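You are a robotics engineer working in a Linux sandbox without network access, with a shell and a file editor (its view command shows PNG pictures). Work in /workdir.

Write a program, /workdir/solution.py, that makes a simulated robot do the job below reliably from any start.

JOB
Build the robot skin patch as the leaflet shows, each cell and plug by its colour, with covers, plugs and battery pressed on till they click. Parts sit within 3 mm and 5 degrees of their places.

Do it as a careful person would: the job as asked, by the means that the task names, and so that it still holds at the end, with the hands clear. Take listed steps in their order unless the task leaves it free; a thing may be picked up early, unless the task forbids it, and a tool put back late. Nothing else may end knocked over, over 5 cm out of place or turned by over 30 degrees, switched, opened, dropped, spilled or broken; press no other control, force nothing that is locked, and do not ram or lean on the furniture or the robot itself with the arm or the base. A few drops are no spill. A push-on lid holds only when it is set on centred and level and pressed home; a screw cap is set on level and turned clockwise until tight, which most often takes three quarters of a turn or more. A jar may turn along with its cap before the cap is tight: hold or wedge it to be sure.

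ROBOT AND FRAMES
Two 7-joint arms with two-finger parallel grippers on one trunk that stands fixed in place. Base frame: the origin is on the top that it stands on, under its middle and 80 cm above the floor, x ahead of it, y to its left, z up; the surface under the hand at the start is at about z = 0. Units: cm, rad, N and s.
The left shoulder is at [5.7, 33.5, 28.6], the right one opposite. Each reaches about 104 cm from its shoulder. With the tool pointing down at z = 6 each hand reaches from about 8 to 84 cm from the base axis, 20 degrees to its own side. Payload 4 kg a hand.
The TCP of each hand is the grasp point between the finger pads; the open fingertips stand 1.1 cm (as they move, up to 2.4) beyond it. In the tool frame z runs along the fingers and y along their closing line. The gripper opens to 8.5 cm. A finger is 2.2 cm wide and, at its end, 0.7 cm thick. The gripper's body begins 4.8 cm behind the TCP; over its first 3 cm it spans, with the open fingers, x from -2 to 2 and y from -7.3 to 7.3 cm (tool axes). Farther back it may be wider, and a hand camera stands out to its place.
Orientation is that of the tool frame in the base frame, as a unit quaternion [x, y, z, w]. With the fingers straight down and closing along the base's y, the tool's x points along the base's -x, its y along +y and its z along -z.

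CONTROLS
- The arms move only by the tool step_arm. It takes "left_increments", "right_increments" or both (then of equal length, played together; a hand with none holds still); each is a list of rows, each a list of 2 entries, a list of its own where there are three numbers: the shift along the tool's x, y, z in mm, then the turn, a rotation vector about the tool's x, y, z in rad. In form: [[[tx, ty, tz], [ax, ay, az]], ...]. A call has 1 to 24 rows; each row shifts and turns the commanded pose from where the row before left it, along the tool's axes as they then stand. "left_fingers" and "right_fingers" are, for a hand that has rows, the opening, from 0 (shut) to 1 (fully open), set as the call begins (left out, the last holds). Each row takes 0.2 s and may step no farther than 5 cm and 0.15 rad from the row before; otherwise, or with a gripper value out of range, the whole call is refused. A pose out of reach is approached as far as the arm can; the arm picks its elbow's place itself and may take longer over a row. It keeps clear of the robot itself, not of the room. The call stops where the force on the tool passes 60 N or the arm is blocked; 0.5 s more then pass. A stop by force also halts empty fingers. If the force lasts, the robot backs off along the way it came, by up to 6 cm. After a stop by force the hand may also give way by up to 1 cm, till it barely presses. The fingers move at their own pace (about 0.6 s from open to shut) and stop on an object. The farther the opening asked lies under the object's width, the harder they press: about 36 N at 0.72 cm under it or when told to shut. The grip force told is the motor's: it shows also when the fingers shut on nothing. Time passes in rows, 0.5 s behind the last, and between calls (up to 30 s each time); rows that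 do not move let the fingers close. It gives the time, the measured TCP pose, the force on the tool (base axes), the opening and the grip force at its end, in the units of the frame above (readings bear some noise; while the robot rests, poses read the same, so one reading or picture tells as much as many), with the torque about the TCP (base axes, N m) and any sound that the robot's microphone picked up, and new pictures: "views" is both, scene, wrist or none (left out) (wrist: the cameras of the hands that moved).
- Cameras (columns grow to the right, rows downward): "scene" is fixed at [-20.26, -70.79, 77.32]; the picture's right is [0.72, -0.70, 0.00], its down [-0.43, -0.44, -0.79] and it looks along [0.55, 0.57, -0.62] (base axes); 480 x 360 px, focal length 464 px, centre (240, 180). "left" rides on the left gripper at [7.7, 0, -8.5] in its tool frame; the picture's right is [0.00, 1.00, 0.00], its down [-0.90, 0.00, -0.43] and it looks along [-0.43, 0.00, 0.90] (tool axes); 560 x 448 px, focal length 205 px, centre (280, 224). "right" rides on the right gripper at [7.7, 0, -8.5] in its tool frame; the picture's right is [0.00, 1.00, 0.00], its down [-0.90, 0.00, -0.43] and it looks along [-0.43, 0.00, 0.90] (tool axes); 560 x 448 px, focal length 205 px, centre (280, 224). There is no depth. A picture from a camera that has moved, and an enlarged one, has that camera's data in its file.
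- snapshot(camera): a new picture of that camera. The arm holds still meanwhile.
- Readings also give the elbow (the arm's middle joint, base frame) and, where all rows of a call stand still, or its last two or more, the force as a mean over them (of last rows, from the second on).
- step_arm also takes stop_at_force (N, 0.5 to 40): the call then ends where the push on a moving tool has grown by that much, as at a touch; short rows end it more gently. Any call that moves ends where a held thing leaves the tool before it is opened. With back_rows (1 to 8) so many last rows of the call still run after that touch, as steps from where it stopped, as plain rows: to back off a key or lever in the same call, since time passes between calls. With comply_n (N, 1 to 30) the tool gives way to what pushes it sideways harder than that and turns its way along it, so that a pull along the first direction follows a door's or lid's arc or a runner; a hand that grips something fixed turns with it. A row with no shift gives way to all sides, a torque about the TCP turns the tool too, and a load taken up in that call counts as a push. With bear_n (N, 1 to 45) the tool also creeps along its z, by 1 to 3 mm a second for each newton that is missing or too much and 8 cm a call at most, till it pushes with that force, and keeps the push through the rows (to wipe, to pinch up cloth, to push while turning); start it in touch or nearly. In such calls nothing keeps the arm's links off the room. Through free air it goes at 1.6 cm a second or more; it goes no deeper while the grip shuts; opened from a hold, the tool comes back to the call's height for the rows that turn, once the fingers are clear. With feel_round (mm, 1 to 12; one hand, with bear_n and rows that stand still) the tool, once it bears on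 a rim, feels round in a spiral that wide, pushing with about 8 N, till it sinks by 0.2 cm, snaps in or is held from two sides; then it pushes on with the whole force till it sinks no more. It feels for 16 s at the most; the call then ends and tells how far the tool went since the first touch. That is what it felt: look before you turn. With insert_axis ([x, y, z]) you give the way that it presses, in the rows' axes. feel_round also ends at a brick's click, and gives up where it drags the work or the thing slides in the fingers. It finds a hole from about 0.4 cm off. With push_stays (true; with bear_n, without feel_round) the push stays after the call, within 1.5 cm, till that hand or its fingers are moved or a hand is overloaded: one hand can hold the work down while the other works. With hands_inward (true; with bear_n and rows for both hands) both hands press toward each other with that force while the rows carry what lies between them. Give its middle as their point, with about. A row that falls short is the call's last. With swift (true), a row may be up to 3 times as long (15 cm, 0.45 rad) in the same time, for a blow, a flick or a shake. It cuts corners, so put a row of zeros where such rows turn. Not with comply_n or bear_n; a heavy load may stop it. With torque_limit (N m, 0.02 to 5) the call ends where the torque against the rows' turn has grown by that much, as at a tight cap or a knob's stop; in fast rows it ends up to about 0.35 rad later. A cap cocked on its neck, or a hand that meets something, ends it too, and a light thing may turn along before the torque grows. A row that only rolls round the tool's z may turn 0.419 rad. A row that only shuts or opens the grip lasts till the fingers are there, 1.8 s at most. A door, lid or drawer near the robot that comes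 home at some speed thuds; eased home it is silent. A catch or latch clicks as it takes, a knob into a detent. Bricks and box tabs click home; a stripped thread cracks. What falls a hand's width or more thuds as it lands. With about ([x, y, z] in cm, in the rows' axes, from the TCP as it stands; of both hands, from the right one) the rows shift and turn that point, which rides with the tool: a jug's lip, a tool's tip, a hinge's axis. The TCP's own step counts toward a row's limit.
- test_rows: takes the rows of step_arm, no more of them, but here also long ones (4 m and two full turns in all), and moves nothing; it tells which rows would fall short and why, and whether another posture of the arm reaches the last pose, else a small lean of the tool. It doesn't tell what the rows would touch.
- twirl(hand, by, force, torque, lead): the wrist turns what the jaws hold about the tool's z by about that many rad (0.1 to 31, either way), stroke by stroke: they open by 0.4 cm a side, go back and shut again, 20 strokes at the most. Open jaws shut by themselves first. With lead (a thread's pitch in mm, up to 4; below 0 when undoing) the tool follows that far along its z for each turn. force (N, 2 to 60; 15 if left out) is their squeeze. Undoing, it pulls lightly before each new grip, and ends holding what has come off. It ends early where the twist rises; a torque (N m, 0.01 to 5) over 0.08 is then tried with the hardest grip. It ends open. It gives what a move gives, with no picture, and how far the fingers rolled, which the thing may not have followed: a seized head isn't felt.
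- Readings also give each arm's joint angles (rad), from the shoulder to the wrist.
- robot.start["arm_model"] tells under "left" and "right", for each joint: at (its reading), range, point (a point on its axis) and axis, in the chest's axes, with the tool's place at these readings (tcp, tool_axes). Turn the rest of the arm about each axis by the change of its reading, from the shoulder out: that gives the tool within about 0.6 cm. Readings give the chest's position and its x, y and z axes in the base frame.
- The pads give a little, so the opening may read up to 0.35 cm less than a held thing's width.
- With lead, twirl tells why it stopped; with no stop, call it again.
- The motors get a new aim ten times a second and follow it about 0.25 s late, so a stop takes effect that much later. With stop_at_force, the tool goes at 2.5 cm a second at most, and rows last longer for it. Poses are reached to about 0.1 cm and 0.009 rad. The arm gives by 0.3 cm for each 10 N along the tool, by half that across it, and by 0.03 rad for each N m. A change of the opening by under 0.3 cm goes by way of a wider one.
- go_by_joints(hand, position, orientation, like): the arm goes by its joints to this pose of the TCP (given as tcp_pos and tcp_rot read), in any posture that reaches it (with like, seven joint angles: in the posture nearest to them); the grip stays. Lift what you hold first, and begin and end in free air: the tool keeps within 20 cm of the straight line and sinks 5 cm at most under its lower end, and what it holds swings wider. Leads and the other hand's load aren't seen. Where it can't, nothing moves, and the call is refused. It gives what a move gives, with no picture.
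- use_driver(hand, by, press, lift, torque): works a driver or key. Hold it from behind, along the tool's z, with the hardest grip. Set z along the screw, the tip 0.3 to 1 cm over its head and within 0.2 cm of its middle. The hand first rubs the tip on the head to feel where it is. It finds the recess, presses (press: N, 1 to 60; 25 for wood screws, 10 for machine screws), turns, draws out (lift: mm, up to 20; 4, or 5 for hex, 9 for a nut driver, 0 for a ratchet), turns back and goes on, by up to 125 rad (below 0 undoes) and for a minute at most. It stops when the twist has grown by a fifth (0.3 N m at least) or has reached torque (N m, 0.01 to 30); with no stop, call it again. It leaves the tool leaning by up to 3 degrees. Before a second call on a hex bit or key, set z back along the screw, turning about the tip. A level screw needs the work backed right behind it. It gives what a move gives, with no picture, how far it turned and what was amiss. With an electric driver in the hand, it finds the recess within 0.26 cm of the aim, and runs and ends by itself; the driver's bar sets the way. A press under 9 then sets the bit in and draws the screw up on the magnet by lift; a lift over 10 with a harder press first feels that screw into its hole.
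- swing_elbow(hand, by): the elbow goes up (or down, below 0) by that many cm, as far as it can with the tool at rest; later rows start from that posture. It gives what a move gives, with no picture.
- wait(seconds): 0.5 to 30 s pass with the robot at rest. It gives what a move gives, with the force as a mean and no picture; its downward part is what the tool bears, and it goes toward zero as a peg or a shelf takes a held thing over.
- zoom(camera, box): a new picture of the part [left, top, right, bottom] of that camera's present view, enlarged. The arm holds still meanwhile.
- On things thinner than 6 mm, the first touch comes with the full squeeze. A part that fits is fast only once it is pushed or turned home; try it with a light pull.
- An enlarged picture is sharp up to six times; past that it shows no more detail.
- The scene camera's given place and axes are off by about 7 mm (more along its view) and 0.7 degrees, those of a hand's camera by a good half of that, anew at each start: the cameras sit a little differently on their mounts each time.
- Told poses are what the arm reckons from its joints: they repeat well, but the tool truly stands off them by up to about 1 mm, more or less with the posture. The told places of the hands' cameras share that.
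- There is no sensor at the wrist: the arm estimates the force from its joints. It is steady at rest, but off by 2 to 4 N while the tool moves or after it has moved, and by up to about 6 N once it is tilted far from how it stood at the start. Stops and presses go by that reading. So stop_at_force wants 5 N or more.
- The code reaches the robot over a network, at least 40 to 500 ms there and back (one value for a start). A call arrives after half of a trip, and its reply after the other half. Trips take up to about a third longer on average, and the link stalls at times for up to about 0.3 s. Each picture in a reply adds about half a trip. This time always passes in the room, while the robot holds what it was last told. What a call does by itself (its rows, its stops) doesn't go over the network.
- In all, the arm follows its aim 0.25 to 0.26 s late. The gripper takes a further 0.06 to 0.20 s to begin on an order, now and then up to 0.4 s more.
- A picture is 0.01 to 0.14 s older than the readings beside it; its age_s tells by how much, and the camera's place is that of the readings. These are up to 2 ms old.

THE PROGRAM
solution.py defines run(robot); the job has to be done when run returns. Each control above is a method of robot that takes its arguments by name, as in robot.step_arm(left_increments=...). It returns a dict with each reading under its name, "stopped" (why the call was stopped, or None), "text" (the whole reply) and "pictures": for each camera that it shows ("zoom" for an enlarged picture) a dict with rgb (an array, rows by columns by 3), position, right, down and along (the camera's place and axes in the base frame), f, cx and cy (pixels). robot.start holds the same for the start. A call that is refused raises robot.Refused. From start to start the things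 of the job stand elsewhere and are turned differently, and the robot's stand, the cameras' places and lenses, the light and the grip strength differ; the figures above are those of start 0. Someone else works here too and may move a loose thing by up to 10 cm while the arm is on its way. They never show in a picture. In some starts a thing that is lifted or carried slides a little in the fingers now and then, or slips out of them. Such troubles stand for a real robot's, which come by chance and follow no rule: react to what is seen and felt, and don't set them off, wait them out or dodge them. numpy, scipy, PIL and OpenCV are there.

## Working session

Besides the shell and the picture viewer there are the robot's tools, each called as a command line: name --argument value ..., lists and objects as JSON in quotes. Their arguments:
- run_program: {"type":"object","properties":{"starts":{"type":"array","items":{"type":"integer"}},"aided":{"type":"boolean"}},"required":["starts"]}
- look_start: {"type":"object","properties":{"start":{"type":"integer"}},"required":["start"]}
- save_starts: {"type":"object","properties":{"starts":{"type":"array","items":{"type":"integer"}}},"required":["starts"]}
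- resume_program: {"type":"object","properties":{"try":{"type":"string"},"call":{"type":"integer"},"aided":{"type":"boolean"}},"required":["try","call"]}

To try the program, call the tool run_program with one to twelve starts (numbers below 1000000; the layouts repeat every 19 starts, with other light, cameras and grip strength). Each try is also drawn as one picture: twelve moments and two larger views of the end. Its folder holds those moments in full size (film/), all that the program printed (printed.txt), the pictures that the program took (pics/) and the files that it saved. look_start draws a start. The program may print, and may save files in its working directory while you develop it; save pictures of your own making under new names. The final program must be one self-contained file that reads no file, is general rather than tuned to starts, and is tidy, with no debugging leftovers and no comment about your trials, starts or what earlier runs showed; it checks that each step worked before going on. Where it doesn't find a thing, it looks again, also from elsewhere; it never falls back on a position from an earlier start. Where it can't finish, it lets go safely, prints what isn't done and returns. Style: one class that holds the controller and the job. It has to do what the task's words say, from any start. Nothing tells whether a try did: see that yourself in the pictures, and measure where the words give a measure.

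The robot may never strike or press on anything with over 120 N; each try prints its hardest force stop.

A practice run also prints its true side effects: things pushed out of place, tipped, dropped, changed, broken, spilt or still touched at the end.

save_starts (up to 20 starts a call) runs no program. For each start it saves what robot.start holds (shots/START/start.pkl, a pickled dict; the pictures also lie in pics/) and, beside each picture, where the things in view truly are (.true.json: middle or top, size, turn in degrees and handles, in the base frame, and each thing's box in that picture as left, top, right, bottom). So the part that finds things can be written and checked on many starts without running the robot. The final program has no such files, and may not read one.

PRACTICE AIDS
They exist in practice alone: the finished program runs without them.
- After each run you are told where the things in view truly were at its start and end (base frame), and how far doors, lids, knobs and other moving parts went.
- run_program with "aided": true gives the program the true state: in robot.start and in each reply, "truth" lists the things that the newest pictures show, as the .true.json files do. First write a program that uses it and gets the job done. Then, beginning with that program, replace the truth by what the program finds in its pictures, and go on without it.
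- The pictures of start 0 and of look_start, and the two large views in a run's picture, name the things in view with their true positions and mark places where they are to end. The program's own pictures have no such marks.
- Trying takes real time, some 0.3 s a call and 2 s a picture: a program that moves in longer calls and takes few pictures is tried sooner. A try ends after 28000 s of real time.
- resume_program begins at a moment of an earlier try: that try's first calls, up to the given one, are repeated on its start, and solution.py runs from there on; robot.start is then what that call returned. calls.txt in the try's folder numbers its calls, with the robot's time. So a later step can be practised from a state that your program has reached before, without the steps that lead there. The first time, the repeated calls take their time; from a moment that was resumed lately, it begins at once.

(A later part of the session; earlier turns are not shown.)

View /workdir/v.png

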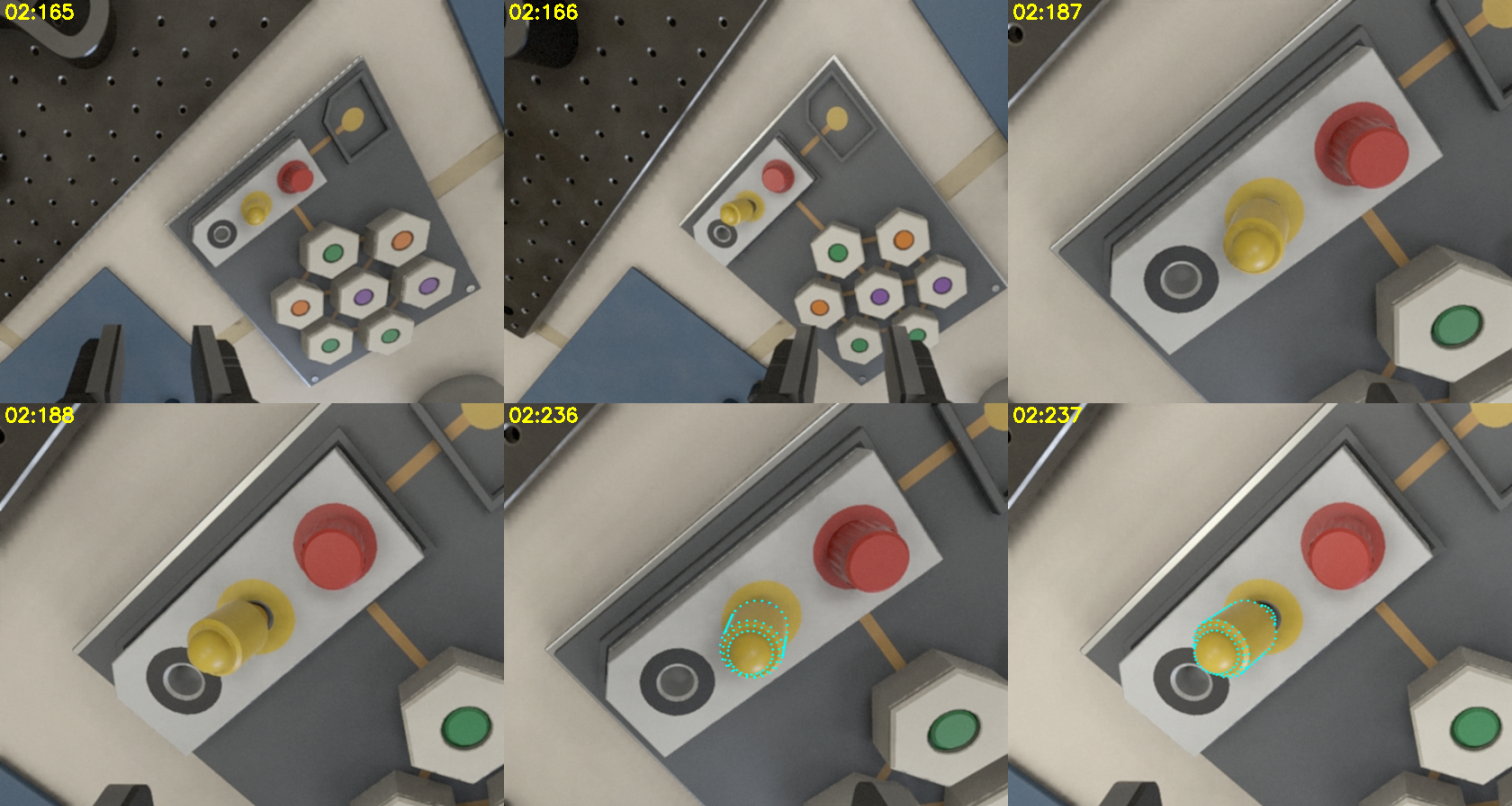

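```bash
cd /workdir && ls && cat mk.sh && wc -l src/*.py && cat src/d_find.py
```

```text
ba0.py
base.py
dev.py
e1.py
e10.py
e11.py
e2.py
e3.py
e4.py
e5.py
e6.py
e7.py
e8.py
e9.py
ed.py
ev.sh
kin0.py
lg.sh
lint.py
mk.sh
pics
rp.py
runs
shots
show.py
show2.py
solution.py
src
src_013
src_015
src_016
src_017
src_018
src_020
src_021
st.py
st2.py
st3.py
start0
survey.py
t1.py
t10.py
t11.py
t12.py
t13.py
t14.py
t15.py
t16.py
t17.py
t18.py
t19.py
t2.py
t20.py
t21.py
t22.py
t23.py
t24.py
t25.py
t26.py
t27.py
t28.py
t29.py
t3.py
t30.py
t31.py
t32.py
t33.py
t34.py
t4.py
t5.py
t6.py
t7.py
t8.py
t9.py
tmp
tools.py
v.png
v1.png
v2.png
v3.png
#!/bin/bash
cd /workdir; cat src/{a_geom,b_view,c_parts,d_find,e_plan,f_ctrl,g_job}.py > solution.py
[ "$1" = final ] || cat src/z_dev.py >> solution.py
[ "$1" = chaos ] && cat src/chaos.py >> solution.py
python -c "import ast;ast.parse(open('solution.py').read())"; wc -l solution.py
   182 src/a_geom.py
   151 src/b_view.py
   104 src/c_parts.py
    38 src/chaos.py
    19 src/chaos_drop.py
    19 src/collect.py
   281 src/d_find.py
   281 src/e_plan.py
    75 src/exp1.py
    66 src/exp2.py
    80 src/exp3.py
    47 src/exp4.py
    34 src/expx.py
   145 src/f_ctrl.py
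   460 src/g_job.py
    68 src/z_dev.py
  2050 total


# ---------------------------------------------------------------- finding things

WORK_AREA, PLAN_CELL = np.array([[2.0, -78.0], [60.0, 78.0]]), 0.125


def plan_of(view, z):
    """The view seen from straight above: a grid of places at height z and the pixel that shows each."""
    height, width = view.tones.shape[:2]
    reach = on_level(view, [[0, 0], [width, 0], [0, height], [width, height]], z)[:, :2]
    low, high = np.clip([reach.min(0), reach.max(0)], *WORK_AREA)
    places = np.stack(np.meshgrid(*[np.arange(a, b + 1, PLAN_CELL) for a, b in zip(low, high)], [z]), -1)[:, :, 0]
    pixels = project(view, places)
    return Record(view=view, places=places, pixels=pixels, shown=inside(view, pixels, 0))


def silhouette(view, things):
    """The mask of the picture that (pose, solids) pairs cover."""
    mask = np.zeros(view.tones.shape[:2], np.uint8)
    for T, solids in things:
        for s in solids:
            corners = apply(T, s.corners)
            if apply(view.back, corners)[:, 2].min() > 1:
                cv2.fillConvexPoly(mask, cv2.convexHull(np.round(project(view, corners) - 0.5).astype(np.int32)), 1)
    return mask > 0


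def bodies(parts):
    return [(part.pose, part.kind.model.solids) for part in parts]


def from_above(plan, image):
    return sample(image.astype(np.float32), plan.pixels) * plan.shown


def ring(inner, outer):
    steps = np.arange(-int(outer / PLAN_CELL), int(outer / PLAN_CELL) + 1) * PLAN_CELL
    distance = np.hypot(*np.meshgrid(steps, steps))
    return ((distance >= inner) & (distance <= outer)).astype(np.uint8)


def ring_mean(image, inner, outer):
    return cv2.filter2D(image, -1, ring(inner, outer) / ring(inner, outer).sum(), borderType=cv2.BORDER_CONSTANT)


def dents(plan, radius):
    """How much darker than their surroundings the dark patches under this radius are."""
    level = cv2.blur(sample(plan.view.tones.max(2), plan.pixels), (3, 3)) + 5
    return 1 - level / cv2.morphologyEx(level, cv2.MORPH_CLOSE, ring(0, radius))


def peaks(plan, response, least):
    """The places of the response's peaks, the highest first."""
    response = cv2.GaussianBlur(response, (0, 0), 1.5)
    found = (response > least) & (response >= cv2.dilate(response, np.ones((15, 15))))
    return list(plan.places[found][np.argsort(-response[found])])


def blobs(plan, image, radius, least):
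    """The middles of round patches of about this radius."""
    return peaks(plan, ring_mean(image, 0, radius) - 0.7 * ring_mean(image, radius + 0.4, radius + 1.0), least)


def colour_share(view, points, *colours):
    """For each of the points, how far the picture has one of these colours there."""
    return sum(sample(view.masks[colour].astype(np.float32), project(view, points)[None])[0] for colour in colours)


def patches_of(part):
    """What a known part puts into a picture that may be taken for a part: (colour, pose, solids)."""
    patches = [(part.kind.colour, part.pose, part.kind.model.solids)]
    if part.kind is COVER:
        patches += [(colour, part.pose, [rod(1.0, 1.8, 1.85)]) for colour in ("hole", "black")]
    if part.kind is HUB:
        patches += [(colour, part.pose @ pose([0, y, 0]), [rod(1.4, 1.6, 1.7)]) for own, (y, _) in SOCKETS.items() for colour in (own, "hole")]
    return patches


def outlined(plan):
    """Where the picture has edges."""
    tones = cv2.GaussianBlur(sample(plan.view.tones, plan.pixels), (0, 0), 1)
    return np.linalg.norm(np.gradient(tones, axis=(0, 1)), axis=(0, 3)) > 2.5 * plan.view.grain * np.sqrt(tones.mean(2) + 20)


def hunches(kind, plan, patches, ground, thorough):
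    """The spots in the picture, apart from the known patches, that may be such a part; each with the poses that its look suggests."""
    view, suggested = plan.view, []
    free = lambda *colours: from_above(plan, ~silhouette(view, view.hand + [patch[1:] for patch in patches if patch[0] in colours]))
    fresh = lambda colour: from_above(plan, view.masks[colour]) * free(colour)
    on_ground = lambda spot: np.r_[spot[:2], ground(spot)]
    if kind is HUB:
        pairs = product(blobs(plan, fresh("red"), 1.25, 0.4), blobs(plan, fresh("yellow"), 1.25, 0.4))
        return [(yellow, [pose(on_ground(yellow), [0, 0, np.arctan2(*(yellow - red)[1::-1]) - np.pi / 2])])
                for red, yellow in pairs if abs(np.linalg.norm(yellow - red) - 3.43) < 0.7]
    if kind is COVER:
        paleness = ring_mean(from_above(plan, view.paleness), 0, 0.3)
        rim = cv2.erode(paleness, ring(1.3, 1.5))
        holes = peaks(plan, (1 - ring_mean(paleness, 0, 0.4) / (rim + 0.01)) * (rim > 0.3) * free("hole"), 0.1)
        background = cv2.medianBlur(np.uint8(100 * paleness.clip(0, 2)), 75) / 100
        spots = holes[:8] + blobs(plan, fresh("white") * (np.abs(paleness - background) > 0.1), 1.5, 0.45)
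        if thorough:
            pale = ring_mean(fresh("white"), 0, 2.2) > 0.4
            suggested = [(spot, []) for spot in peaks(plan, ring_mean(outlined(plan) * free("white", *HUES), 0, 2.3) * pale, 0.4)[:5]]
    elif kind is HOLDER:
        blue = np.maximum(fresh("blue"), fresh("black")) * free("white")
        spots = peaks(plan, ring_mean(dents(plan, 0.5) * blue, 0, 1.0) * (ring_mean(blue, 0, 1.5) > 0.7), 0.07)
    elif kind.colour == "black":
        spots = blobs(plan, fresh("black") * (dents(plan, 1.5) > 0.3), 0.9, 0.3)
        suggested = [(pin, [set_on(kind, turn, on_ground(pin) + 1.3 * turn[:3, 2]) for turn in rests(kind, 0)])
                     for pin in blobs(plan, fresh("yellow"), 0.45, 0.4)[:4]]
    else:
        spots = blobs(plan, fresh(kind.colour), *((0.9, 0.4) if kind in PLUGS.values() else (1.6, 0.45)))
    return suggested + [(spot, []) for spot in spots[:10]]


def witnesses(views, point, radius, concealed=2):
    """The views, nearest first, that show all within the radius of the point; the hand may conceal so many sixths of the rim."""
    rim = point + at_height(ngon(radius, 6), 0)
    clear = [v for v in views if inside(v, project(v, rim)).all() and hidden(rim, v.eye, v.hand, 0).sum() <= concealed]
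    return sorted(clear, key=lambda v: np.linalg.norm(v.eye - point))


def likeness(views, T, body, others, *colours):
    """The share of the near side of a solid at T that the pictures show in these colours."""
    points, shares = apply(T, body.middle + 0.75 * (body.corners - body.middle)), []
    for view in views:
        distances = np.linalg.norm(points - view.eye, axis=1)
        near = (distances <= np.median(distances)) & ~hidden(points, view.eye, view.hand, 0)
        shares += list((colour_share(view, points, *colours) * ~hidden(points, view.eye, others, 0))[near])
    return np.mean(shares or [0])


def plausible(kind, views, T, score, others):
    """Whether a fit is good enough, and the part's colours are where it has them; a plug that doesn't stand shows its brass pin."""
    doubtful = kind.colour in ("white", "black") and T[2, 2] < 0.93
    if level_of(T) < 1 and kind in PLUGS.values():
        if likeness(views, T, kind.model.solids[0], others, "yellow", "orange") < 0.15:
            return False
        doubtful = doubtful and likeness(views, T, kind.model.solids[0], others, "yellow") < 0.4
    least = 0.25 if kind is HOLDER else 0.46 if doubtful else 0.31 if kind in CELLS.values() else 0.34
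    if score < least or not -0.8 < apply(T, kind.corners)[:, 2].min() < 5.5:
        return False
    return likeness(views, T, kind.body, others, kind.colour) > 0.35


def best_fit(kind, views, poses, others):
    """The part at the best of these poses, once each is fitted: first to the outline of its colour, then to all edges."""
    loosely = leeway([1, 1, 0.03], 0.005) if kind is HOLDER else leeway([1, 1, 0.5], 0.2)
    stages = [views[:2]] if kind.colour in ("white", "blue") or kind in PLUGS.values() else []
    if kind.colour not in ("white", "blue"):
        stages.append([cut_out(view, [kind.colour] + ["yellow"] * (kind in PLUGS.values())) for view in views[:2]])
    rough = [T for stage in stages
             for T, _ in sorted((fit(stage, kind.model, T, 1.0, loosely, others) for T in poses), key=lambda f: -f[1])[:3]]
    parts = [Record(kind=kind, pose=T, score=score, real=plausible(kind, views, T, score, others), evidence=evidence(views, kind.model, T, others))
             for T, score in (fit(views, kind.model, T, 0.35, loosely, others) for T in rough)]
    return max(parts, key=lambda part: (part.real, part.evidence))


def recognise(kind, views, spot, guesses, others, ground, thorough):
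    """The part of this kind that the views show on the spot, or None. If thorough, it may also have fallen over or lean on something."""
    def with_landed(poses):
        rises = [(ground(points) - points[:, 2]).max() for points in (apply(T, kind.model.edges[:, :3]) for T in poses)]
        return poses + [shifted(T, rise * UP) for T, rise in zip(poses, rises) if thorough and abs(rise) > 0.5]

    resting = lambda level: with_landed([set_on(kind, turn, np.r_[spot[:2], ground(spot)]) for turn in rests(kind, level)])
    leaning = lambda: with_landed([pose(middle_of(best), turn) @ pose(-middle_of(best)) @ best.pose for turn in at_height(ngon(0.45, 6), 0)])
    best = best_fit(kind, views, with_landed(guesses) + resting(1), others)
    for poses in [lambda: resting(0)] * (thorough or kind.colour in ("red", "yellow")) + [lambda: resting(-1), leaning] * thorough:
        if not best.real or best.score < 0.55:
            other = best_fit(kind, views, poses(), others)
            if (other.real, other.evidence) > (best.real, 1.15 * best.evidence):
                best = other
    if kind in PLUGS.values():
        best.pose = best.pose @ spin(np.arctan2(best.pose[2, 1], best.pose[2, 0]))
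    elif thorough:
        other = best_fit(kind, views, [best.pose @ pose(kind.height * UP, turn) for turn in np.pi * np.eye(3)[:2]], others)
        best = max(best, other, key=lambda part: (part.real, part.evidence))
    like_a_shadow = kind.colour == "black" and level_of(best.pose) == 1 and ground(best.pose[:3, 3]) == 0
    return best if best.real and (best.score > 0.45 or not like_a_shadow) else None


def distance_to(part, point):
    return np.linalg.norm((middle_of(part) - point)[:2])


def find_parts(views, known, expected, wanted, niches, marks, ground):
    """The parts that two or more of the views show, besides the known ones and the flat marks. Expected parts are tried first.
    Kinds of which fewer than the wanted ones are then known are searched for once more: in their niches, and thoroughly."""
    plans, found = [plan_of(view, 2.2) for view in views], []
    same_kind = lambda kind: [part for part in known + found if part.kind is kind]
    short = lambda kind: len(same_kind(kind)) < sum(other is kind for other in wanted)
    taken = lambda kind, point: any(np.linalg.norm(middle_of(part) - point) < 1.4 for part in same_kind(kind))

    def consider(kind, point, guesses, thorough, within=np.inf):
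        seen_by = witnesses(views, point, 1.5)[:3]
        if len(seen_by) > 1 and not taken(kind, point):
            part = recognise(kind, seen_by, point, guesses, bodies(known + found), ground, thorough)
            if part and distance_to(part, point) < within and not taken(kind, middle_of(part)):
                found.append(part)

    def scan(kind, thorough):
        for plan in plans:
            if not thorough or short(kind):
                for point, guesses in hunches(kind, plan, marks + [patch for part in known + found for patch in patches_of(part)], ground, thorough):
                    if any(view is plan.view for view in witnesses(views, point, 1.5)[:2]):
                        consider(kind, point, guesses, thorough)

    for part in sorted(expected, key=lambda part: part.kind is HOLDER):
        consider(part.kind, middle_of(part), [part.pose], part.kind is not HOLDER)
    for kind in KINDS:
        scan(kind, False)
    for part in niches:
        if short(part.kind):
            consider(part.kind, middle_of(part), [part.pose], False, part.kind.radius / 3)
    for kind in KINDS:
        scan(kind, True)
    return found


def find_mats(views):
    """The outlines of the blue mats."""
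    points = []
    for plan in (plan_of(view, MAT) for view in views):
        blue = ring_mean(from_above(plan, plan.view.masks["blue"]), 0, 0.5) > 0.9
        points.append(plan.places[blue][:, :2])
    grid = np.zeros(np.ceil(np.ptp(WORK_AREA, axis=0) / 0.25).astype(int) + 8, np.uint8)
    grid[tuple(((np.vstack(points) - WORK_AREA[0]) / 0.25).round().astype(int).T)] = 1
    outlines = []
    for contour in cv2.findContours(grid, cv2.RETR_EXTERNAL, cv2.CHAIN_APPROX_SIMPLE)[0]:
        if cv2.contourArea(contour) * 0.25 ** 2 > 100:
            middle, size, angle = cv2.minAreaRect(contour)
            outlines.append(WORK_AREA[0] + 0.25 * cv2.boxPoints((middle, np.add(size, 3.2).tolist(), angle))[:, ::-1])
    return outlines


def carrier_hunches(view):
    """Carrier poses that put the seats on a flower of seven coloured patches."""
    plan = plan_of(view, DECK + 0.5)
    coloured = from_above(plan, np.any([view.masks[colour] for colour in CELL_COLOURS], 0))
    spots = np.array(peaks(plan, ring_mean(coloured, 0, 0.8) + ring_mean(coloured, 0, 1.6), 0.8)).reshape(-1, 3)[:, :2] @ [1, 1j]
    best, poses = 4.5, []
    for centre, petal in permutations(spots, 2):
        if abs(abs(petal - centre) - 5.6) < 0.9:
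            flower = np.r_[0, np.exp(1j * (np.angle(petal - centre) + np.arange(6) * np.pi / 3))] * 5.6
            distances = np.abs(centre + flower[:, None] - spots)
            matched = distances.min(1) < 1.2
            score = matched.sum() - distances.min(1)[matched].mean()
            if score > best:
                ours, theirs = flower[matched], spots[distances.argmin(1)[matched]]
                turn = np.exp(1j * np.angle(np.vdot(ours - ours.mean(), theirs - theirs.mean())))
                middle = theirs.mean() - turn * ours.mean()
                best, poses = score, [pose([middle.real, middle.imag, DECK], [0, 0, angle]) @ pose([*-SEATS[0], 0])
                                      for angle in np.angle(turn * flower[1:])]
    return poses


def sight_carrier(view, model, guesses=()):
    """The carrier's pose as this view alone shows it, or None."""
    fits = [fit([view], model, T, 0.8, leeway([1, 1, 0.5], [0.02, 0.02, 0.1])) for T in (*carrier_hunches(view), *guesses)]
    best = max((T for T, score in fits if score > 0.4), key=lambda T: evidence([view], model, T), default=None)
    return None if best is None else fit([view], model, best, 0.3, leeway(1, 0.1))[0]


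def seat_colours(views, carrier):
    share = lambda spot, colour: sum(colour_share(v, spot + at_height(ngon(0.45, 12), 0), colour).sum() for v in witnesses(views, spot, 0.8))
    return [max(CELL_COLOURS, key=lambda colour: share(spot, colour)) for spot in apply(carrier, at_height(SEATS, 0))]


def calibrate(views, sightings):
    """The camera's correction and the level carrier pose that agree best with the carrier as each view shows it."""
    spots = at_height(np.vstack([SEATS, HUB_POCKET, BATTERY_POCKET]), 0)
    start = pose([*sightings[0][:2, 3], DECK], turn_of(sightings[0]) * UP)
    unpack = lambda x: (pose(x[:3], x[3:6]), start @ pose([x[6], x[7], 0], [0, 0, x[8]]))

    def residuals(x):
        correction, carrier = unpack(x)
        misfits = [apply(v.pose @ correction @ v.back @ T, spots) - apply(carrier, spots) for v, T in zip(views, sightings)]
        return np.r_[np.ravel(misfits) / 0.06, x[:3] / 0.4, x[3:6] / 0.008]

    return unpack(least_squares(residuals, np.zeros(9), loss="soft_l1", f_scale=2).x)
```

```bash
cd /workdir && cat src/g_job.py
```

```text
    # ------------------------------------------------------------ what stands where

    def slots(self):
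        return [slot for step in self.steps for slot in step]

    def caught(self):
        return [slot for slot in self.slots() if slot.filled and slot.kind.clicks]

    def open_step(self):
        """The first step of the leaflet that isn't done; empty when all are."""
        return next((step for step in self.steps if not all(slot.filled for slot in step)), [])

    def carrier(self):
        return self.carriers.get(self.hand, next(iter(self.carriers.values()), None))

    def placed(self, without=None):
        return [Record(kind=s.kind, pose=self.carrier() @ s.pose) for s in self.slots() if s.filled and s is not without]

    def assembly(self, without=None):
        """The model of the carrier with the parts that are on it."""
        models = [CARRIER] + [moved_shape(s.kind.model, s.pose) for s in self.slots() if s.filled and s is not without]
        return Record(walls=[s for model in models for s in model.solids], edges=np.vstack([model.edges for model in models]))

    def relief(self, without=None, posts=True, loose=True):
        slabs = [(outline, MAT) for outline in self.mats]
        if self.carriers:
            for outline, height in [(PLATE, DECK), *zip(POCKETS, repeat(WALLS))]:
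                slabs.append((apply(self.carrier(), at_height(outline, 0))[:, :2], height))
        far = max([outline[:, 0].max() + 1.5 for outline, _ in slabs] + [middle_of(part)[0] + 2.5 for part in self.loose], default=40.0)
        return make_relief(slabs, self.placed(without) + [part for part in self.loose if loose and part is not without], far, posts)

    def take_in(self, views, focus=None):
        """Replaces what was known of the loose parts that are at the focus or in clear view with what the views show."""
        bare, step = self.relief(posts=False, loose=False), self.open_step()
        in_view = lambda part: ((focus is not None and distance_to(part, focus) < 2)
                                or len(witnesses(views, middle_of(part), part.kind.radius + 0.7, 0)) > 1)
        expected, self.loose = list(filter(in_view, self.loose)), [part for part in self.loose if not in_view(part)]
        discs = list(product(CELL_COLOURS, SEATS)) + list(product(("yellow", "orange"), (HUB_POCKET, BATTERY_POCKET)))
        marks = [(colour, self.carrier() @ pose([*spot, 0]), [rod(1.1, 0, 0.01)]) for colour, spot in discs]
        ground = lambda points: np.minimum(bare.heights[map_cells(points)], 3.3)
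        niches = [Record(kind=kind, pose=shifted(self.carrier() @ slot.pose, UP * slot.filled * slot.kind.height))
                  for kind in KINDS if len(step) > 1 and any(slot.kind is kind for slot in step) for slot in step]
        wanted = [thing.kind for thing in step + list(filter(self.suspect, self.loose + expected))]
        self.loose += find_parts(views, self.loose + self.placed(), expected, wanted, niches, marks, ground)

    def overview(self, x, y):
        self.travel(tool_down([x, y, 24], 0))
        if self.width() < FULL_OPENING - 0.5:
            self.set_fingers(FULL_OPENING)
        return self.picture()

    def find_carrier(self, hand):
        """Looks for the carrier from one place after another, and by it finds how the hand's camera sits."""
        self.take_turn(hand)
        known = [self.carrier()[:2, 3]] if self.carriers else []
        for x, y in known + [(28, 0), (28, -12), (28, 12), (38, 0), (24, -22), (24, 22)]:
            model, views = self.assembly(), []
            carrier = sight_carrier(self.overview(x, y), model)
            if carrier is None:
                continue
            for twist in (2.0, 0.0, -2.0):
                self.travel(stance(hand, carrier[:3, 3] + 16 * UP, np.zeros(2), twist))
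                views.append(self.picture())
            sightings = [sight_carrier(view, model, [carrier]) for view in views]
            if all(T is not None and gap(T, carrier)[1] < 0.15 for T in sightings):
                correction, self.carriers[hand] = calibrate(views, sightings)
                self.mounts[hand] = self.mounts[hand] @ correction
                self.steps = self.steps or leaflet_steps(seat_colours(views, carrier))
                return True
        return False

    def survey(self, hand, x, first):
        """Takes pictures along the hand's side of the table and notes the mats and parts."""
        self.take_turn(hand)
        views = [self.overview(x, y * SIDES[hand]) for y in first + 14 * np.arange(5)]
        own = lambda outline: outline[:, 1].mean() * SIDES[hand] > 0
        self.mats = [outline for outline in self.mats if not own(outline)] + list(filter(own, find_mats(views)))
        self.take_in(views)

    def lacking(self, slots):
        """Whether fewer loose parts are known than these slots still need."""
        needed = [slot.kind for slot in slots if not slot.filled]
        known = [part.kind for part in self.loose if not self.suspect(part)]
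        return any(sum(other is kind for other in known) < sum(other is kind for other in needed) for kind in needed)

    def search(self, slots):
        """Surveys the table from other places till the parts for these slots are found."""
        for x, first in ((28, -4), (22, 7), (35, 3)):
            for hand in sorted(SIDES, key=lambda hand: hand != self.hand):
                if self.lacking(slots):
                    self.survey(hand, x, first)

    def views_of(self, point, distance, span):
        """Two pictures of span cm around the point, taken with the nearer hand."""
        self.take_turn(self.hand if abs(point[1]) < 12 else "left" if point[1] > 0 else "right")
        views = []
        for T in viewpoints(self.hand, point, distance, self.relief()):
            self.travel(T)
            views.append(self.picture(point, span))
        return views

    def look_around(self, point):
        self.take_in(self.views_of(np.array([*point[:2], 1.5]), 20, 34), point)

    def trouble(self, part):
        """How often a part in this place could not be picked."""
        return sum(distance_to(part, T[:3, 3]) < 3 for _, T in self.failed)

    def suspect(self, part):
        """Whether this part has given so much trouble that it is time to look for another."""
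        return self.trouble(part) % 4 == 3

    def choose(self, slot):
        """A loose part for the slot, measured from close by; None where it isn't there any more."""
        self.search([slot])
        choices = lambda: [part for part in self.loose if part.kind is slot.kind]
        if not choices():
            return None
        spot = middle_of(min(choices(), key=lambda part: (self.trouble(part), part.score < 0.42, distance_to(part, self.carrier()[:3, 3]))))
        self.take_in(self.views_of(spot, 9, 2 * slot.kind.radius + 11), spot)
        part = min(choices(), key=lambda part: distance_to(part, spot), default=None)
        if part is None or distance_to(part, spot) > 2.5:
            self.failed.append((None, pose(spot)))
            self.look_around(spot)
            return None
        return part

    def measure_slot(self, view, slot, blockers):
        """The slot's pose as the picture shows it. None where the carrier isn't in its place,
        or where a socket's hub is neither there nor stuck on the held plug."""
        level = leeway([0.3, 0.3, 0.04], [0.002, 0.002, 0.01])
        carrier, score = fit([view], self.assembly(slot), self.carrier(), 0.35, level, blockers + bodies(self.loose))
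        if score < 0.25:
            return None
        goal, pocket = carrier @ slot.pose, carrier @ pose([*HUB_POCKET, 0])
        if slot.kind not in PLUGS.values():
            return goal
        hub, score = fit([view], HUB.model, pocket, 0.2, level, blockers + bodies([part for part in self.placed(slot) if part.kind is not HUB]))
        if score > HUB_SEEN:
            return hub @ inv(pocket) @ goal
        if self.load:
            lifted = shifted(pocket, (self.tool() @ self.load.pose - goal)[:3, 3])
            score = fit([view], HUB.model, lifted, 1.0, leeway(0.5, 0.1), blockers)[1]
        return goal if score > HUB_SEEN else None

    def looks_seated(self, view, slot):
        """Whether the picture shows the part level and at home in the slot."""
        model = slot.kind.model
        goal = self.measure_slot(view, slot, [(self.carrier() @ slot.pose, model.solids)])
        if goal is None:
            return False
        T, score = fit([view], model, goal, 0.4, leeway(0.2, 0.04), bodies(self.placed(slot)))
        return score > (HUB_SEEN if slot.kind is HUB else 0.25) and gap(T, goal)[0] < 0.3 and T[2, 2] > np.cos(0.1)

    def slot_picture(self, slot):
        return self.picture((self.carrier() @ slot.pose)[:3, 3], 20)

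    # ------------------------------------------------------------ moving one part

    def plan(self, kind, start, goals, relief, dues=repeat(0)):
        if kind.name not in self.grip_tables:
            self.grip_tables[kind.name] = grip_table(kind)
        return plan_move(kind, self.grip_tables[kind.name], start, goals, dues, relief, self.hand, self.failed) if goals else None

    def next_move(self, part, goal):
        """The move that takes the part to goal; failing that, one that sets it down more upright, or else handier for such a move.
        In the last resort the fingertips may graze what is beside the part."""
        kind, relief = part.kind, self.relief(without=part)
        spots = free_spots(kind, relief, np.array([30.0, np.clip(middle_of(part)[1], -30, 30)]))
        stopovers = lambda level, spot: [set_on(kind, turn, spot) for turn in rests(kind, level)]

        def advance(T):
            move = self.plan(kind, T, [goal], relief)
            for spot in spots if level_of(T) < (0 if kind in PLUGS.values() else 1) else ():
                move = move or self.plan(kind, T, stopovers(level_of(T) + 1, spot), relief)
            return move

        move = advance(part.pose)
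        for spot in spots:
            if move is None:
                onward = [(T, later.cost / 2) for T in stopovers(level_of(part.pose), spot) if (later := advance(T))]
                for room in (relief, Record(far=relief.far, grown=relief.grown - GRAZE)) if onward else ():
                    move = move or self.plan(kind, part.pose, [T for T, _ in onward], room, [due for _, due in onward])
        return move

    def pick(self, part, move):
        """Takes the part and lifts it a little, or else ends open and clear of it."""
        kind, held = part.kind, inv(move.pick) @ part.pose
        self.take_turn(move.hand)
        self.set_fingers(move.width + PICK_PLAY)
        if self.travel(shifted(move.pick, 4.5 * way_out(move.pick))):
            view = self.picture(middle_of(part), 2 * kind.radius + 5)
            others = bodies([other for other in self.loose + self.placed() if other is not part])
            T, score = fit([view], kind.model, part.pose, 0.5, leeway([0.3, 0.3, 0.05], [0.01, 0.01, 0.03]), others)
            if score < 0.5 * part.score:
                self.follow([shifted(move.pick, 7 * way_out(move.pick))])
                self.look_around(middle_of(part))
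                return False
            grip = T @ inv(held)
            self.follow([shifted(grip, 4.0 * way_out(grip))])
            self.load = Record(kind=kind, pose=held, width=move.width)
            if self.follow([grip], stride=0.5, stop_at_force=TOUCH) or gap(self.tool(), grip)[0] < GRAZE:
                self.set_fingers(0)
            if self.holds() and self.follow([shifted(self.aim, 2.0 * way_out(grip))], stride=1.0) and self.holds():
                self.loose = [other for other in self.loose if other is not part]
                return True
            self.let_go(PICK_PLAY + 0.3)
        self.failed.append((move.hand, move.pick))
        return False

    def measure_grip(self):
        """Finds where the load now sits between the fingers."""
        kind, held = self.load.kind, self.load.pose
        view = self.picture(apply(self.tool() @ held, kind.middle), 2 * kind.radius + 4.5)
        tool = self.tool()
        between_pads = leeway([0.6, 0.1, 0.6], [0.03, 0.3, 0.03], tool)
        T, score = fit([view], kind.model, tool @ held, 0.4, between_pads)
        if score < 0.47:
            pivot = pose(apply(held, kind.middle))
            slid = [tool @ pose([x, 0, z]) @ pivot @ lean(angle) @ inv(pivot) @ held
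                    for x, z, angle in product((-0.6, 0, 0.6), (0, 0.7), (-0.5, -0.25, 0, 0.25, 0.5))]
            T, score = max([(T, score)] + [fit([view], kind.model, S, 0.5, between_pads) for S in slid], key=lambda f: f[1])
        self.load.pose = inv(tool) @ T

    def carry(self, goal, near):
        """Brings the load over goal. Gives the tool pose, much like near, that has it at goal; None if that can't be had."""
        for _ in range(3):
            near = best_aligned(self.hand, self.load, goal, near, self.relief())
            if near is None or not self.travel(shifted(near, HOVER * UP)):
                return None
            self.measure_grip()
            if np.all(np.array(gap(aligned(self.load, goal, near), near)) < [0.25, 0.06]):
                break
        return near

    def seat(self, home):
        """Lowers the load to home and presses it in. Tells whether it clicked or went down far enough to be let go."""
        clicks, kind = self.clicks, self.load.kind
        height = lambda: self.tool()[2, 3] - home[2, 3]
        self.follow([shifted(home, 0.1 * UP)], stride=0.25, stop_at_force=TOUCH)
        for force, options in ((14 if kind.clicks else 10, {}), (19, {}), (14, {"feel_round": 3})):
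            if not self.holds():
                return False
            self.press(force, **options)
            if self.clicks > clicks:
                return height() < 1.25
            if not kind.clicks and height() < 0.2:
                return True
        return kind.clicks and height() < (0.65 if kind in PLUGS.values() else 0.35)

    def insert(self, slot, home):
        """Puts the load into the slot and tells whether it is in."""
        kind = slot.kind
        for _ in range(3):
            home = self.carry(self.carrier() @ slot.pose, home)
            if home is None:
                break
            goal = self.measure_slot(self.slot_picture(slot), slot, [(self.tool() @ self.load.pose, kind.model.solids)])
            if goal is None:
                self.carrier_lost = True
                break
            home = aligned(self.load, goal, home)
            self.follow([shifted(home, HOVER * UP), shifted(home, (kind.entry + 0.8) * UP)], stride=0.5, stop_at_force=2 * TOUCH)
            if not self.holds():
                break
            self.measure_grip()
            home = aligned(self.load, goal, home)
            self.follow([shifted(home, (kind.entry + 0.4) * UP)], stride=0.5)
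            if self.seat(home):
                return True
            if not self.holds():
                break
            self.draw_back()
        return False

    def set_down(self, goals, near):
        """Puts the load down at the first of these poses that the hand can serve, or else as it hangs."""
        kind = self.load.kind
        for goal in goals:
            if self.holds() and (home := self.carry(goal, near)) is not None:
                self.follow([shifted(aligned(self.load, goal, home), 3 * UP)])
                break
        else:
            if goals and self.holds():
                way = apply(goals[0], kind.middle) - apply(self.tool() @ self.load.pose, kind.middle)
                self.travel(shifted(self.tool(), way * [1, 1, 0]))
        if self.width() > 0.3:
            corners = apply(self.tool() @ self.load.pose, kind.corners)
            fall = (corners[:, 2] - self.relief().heights[map_cells(corners)]).min()
            self.follow([shifted(self.aim, -(fall + 0.4) * UP)], stride=0.3, stop_at_force=5)
        part, slipped = Record(kind=kind, pose=self.tool() @ self.load.pose, score=0.5), not self.holds()
        self.let_go(PICK_PLAY)
        if slipped:
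            self.look_around(middle_of(part))
        else:
            self.loose.append(part)

    def put_aside(self, around):
        """Puts the load down on free ground near the given spot; if it has slipped out, looks where it fell."""
        kind, T = self.load.kind, self.tool() @ self.load.pose
        turns = sorted(rests(kind, level_of(T)), key=lambda turn: gap(turn, T)[1])
        self.set_down([set_on(kind, turn, spot) for spot in free_spots(kind, self.relief(), around) for turn in turns], self.tool())

    def touch(self, top, relief):
        """Lays the shut fingers on this point from above. Tells whether they got there."""
        hand, T = plan_touch(top + 0.7 * UP, relief, self.hand)
        self.take_turn(hand)
        self.set_fingers(0)
        if not self.travel(shifted(T, 2 * UP)):
            return False
        self.follow([shifted(T, -1.0 * UP)], stride=0.25, stop_at_force=TOUCH)
        return True

    def press_home(self, slot):
        """Presses on a placed part with the shut fingers. Tells whether it clicked."""
        clicks = self.clicks
        if self.touch(apply(self.carrier() @ slot.pose, slot.kind.height * UP), self.relief(slot)):
            self.press(20)
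            self.draw_back()
        return self.clicks > clicks

    def nudge(self, part):
        """Draws a part that the fingers can't get round toward lower ground, with the fingertips on top of it."""
        relief, body, middle = self.relief(without=part), part.kind.body, middle_of(part)
        rises = part.pose[2, :3] @ body.normals.T
        top = middle + UP * ((body.offsets - body.normals @ part.kind.middle)[rises > 0.1] / rises[rises > 0.1]).min()
        outline = apply(part.pose, part.kind.corners)
        climb = lambda way: np.mean([relief.heights[map_cells(outline + far * way)] for far in (1, 2, 3)])
        ways = sorted(at_height(ngon(1, 12), 0), key=lambda way: climb(way) + 0.01 * way[0] * (middle[0] - 30))
        if self.touch(top, relief):
            stroke = [(3 * ways[self.trouble(part) % 4] @ self.tool()[:3, :3]).tolist(), [0, 0, 0]]
            self.press(TOUCH, [stroke] * 9)
            self.draw_back()
        self.look_around(middle)

    def check_seated(self, slot):
        """Looks at the slot from just above; where its part isn't at home, the slot counts as empty again."""
        self.follow([shifted(self.aim, 4 * UP)])
        if not self.looks_seated(self.slot_picture(slot), slot):
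            self.give_up(slot)

    def give_up(self, slot):
        """Counts the slot as empty again and looks where its part is."""
        slot.filled = False
        self.loose.append(Record(kind=slot.kind, pose=self.carrier() @ slot.pose, score=0.5))
        self.look_around(middle_of(self.loose[-1]))

    def adopt(self, part):
        """Where the part has fallen into a slot with a catch, presses it home there. Tells whether it tried."""
        for slot in self.open_step():
            off = inv(self.carrier() @ slot.pose) @ part.pose
            fallen_in = np.hypot(*off[:2, 3]) < 0.4 and off[2, 3] < part.kind.entry + 0.3 and off[2, 2] > 0.98
            if fallen_in and slot.kind is part.kind and slot.kind.clicks and not slot.filled and not self.trouble(part):
                self.loose = [other for other in self.loose if other is not part]
                slot.filled = True
                self.press_home(slot)
                if self.clicks < len(self.caught()):
                    self.failed.append((None, part.pose))
                    self.give_up(slot)
                return True
        return False

    def fill(self, slot):
        """One go at finding a part for the slot, bringing it there and checking it."""
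        part = self.choose(slot)
        if part is None or self.adopt(part):
            return
        goal = self.carrier() @ slot.pose
        move = self.next_move(part, goal)
        if move is None:
            if self.trouble(part):
                self.nudge(part)
            else:
                self.look_around(goal[:3, 3])
            self.failed.append((None, part.pose))
            return
        if not self.pick(part, move):
            return
        clicks = self.clicks
        if move.goal is not goal:
            self.set_down([move.goal], move.place)
        elif not self.insert(slot, move.place):
            kept = self.holds()
            self.put_aside(middle_of(part)[:2])
            if kept:
                self.look_around(goal[:3, 3])
        else:
            clicked = self.clicks > clicks
            self.let_go(PLACE_PLAY)
            slot.filled = True
            if not slot.kind.clicks:
                self.check_seated(slot)
            elif not clicked and not self.press_home(slot):
                self.give_up(slot)

    # ------------------------------------------------------------ the job

    def check_catches(self, last):
        """Where a catch was heard to let go, presses on the placed parts, from the last slot worked on outward, till it has taken again."""
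        for slot in sorted(self.caught(), key=lambda slot: gap(slot.pose, last.pose)[0]):
            if self.clicks < len(self.caught()) and not self.press_home(slot):
                self.check_seated(slot)
        self.clicks = max(self.clicks, len(self.caught()))

    def in_the_way(self, kind):
        """Whether a loose part of this kind lies on the carrier."""
        return any(part.kind is kind and np.all(np.abs(apply(inv(self.carrier()), middle_of(part))[:2]) < PLATE.max(0)) for part in self.loose)

    def review(self, step):
        """Looks the placed parts of a step without catches over once more."""
        slots = [slot for slot in step if slot.filled]
        if slots:
            views = self.views_of(np.mean([(self.carrier() @ slot.pose)[:3, 3] for slot in slots], 0), 14, 24)
            for slot in slots:
                if not any(self.looks_seated(view, slot) for view in views):
                    self.give_up(slot)

    def build(self):
        self.unfold()
        for hand in ("right", "left"):
            if not self.find_carrier(hand):
                return
            self.survey(hand, 28, 0)
        self.search(self.slots())
        hub_step = [slot for slot in self.slots() if slot.kind is HUB]
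        while step := self.open_step():
            slot = min((slot for slot in step if not slot.filled), key=lambda slot: (not self.in_the_way(slot.kind), slot.tries // 3))
            if slot.tries >= TRIES:
                return
            slot.tries += 1
            complete = not self.lacking(step)
            self.fill(slot)
            if self.carrier_lost:
                if not all(self.find_carrier(hand) for hand in SIDES):
                    return
                self.carrier_lost = False
                self.review(hub_step)
                self.look_around(self.carrier()[:3, 3])
            if complete:
                self.search(step)
            self.check_catches(slot)
            if all(slot.filled for slot in step):
                self.review(hub_step if slot.kind.clicks else step)

    def finish(self):
        if self.load:
            self.put_aside(self.tool()[:2, 3])
        self.take_turn(None)
        undone = [slot.kind.name for slot in self.slots() if not slot.filled] if self.steps else ["everything (no carrier found)"]
        print("Not done: " + ", ".join(undone) if undone else "The skin patch is built.")


def run(robot):
    builder = SkinPatchBuilder(robot)
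    try:
        builder.build()
    except robot.Refused as refusal:
        print("Stopped by a refused call:", refusal)
    builder.finish()
```

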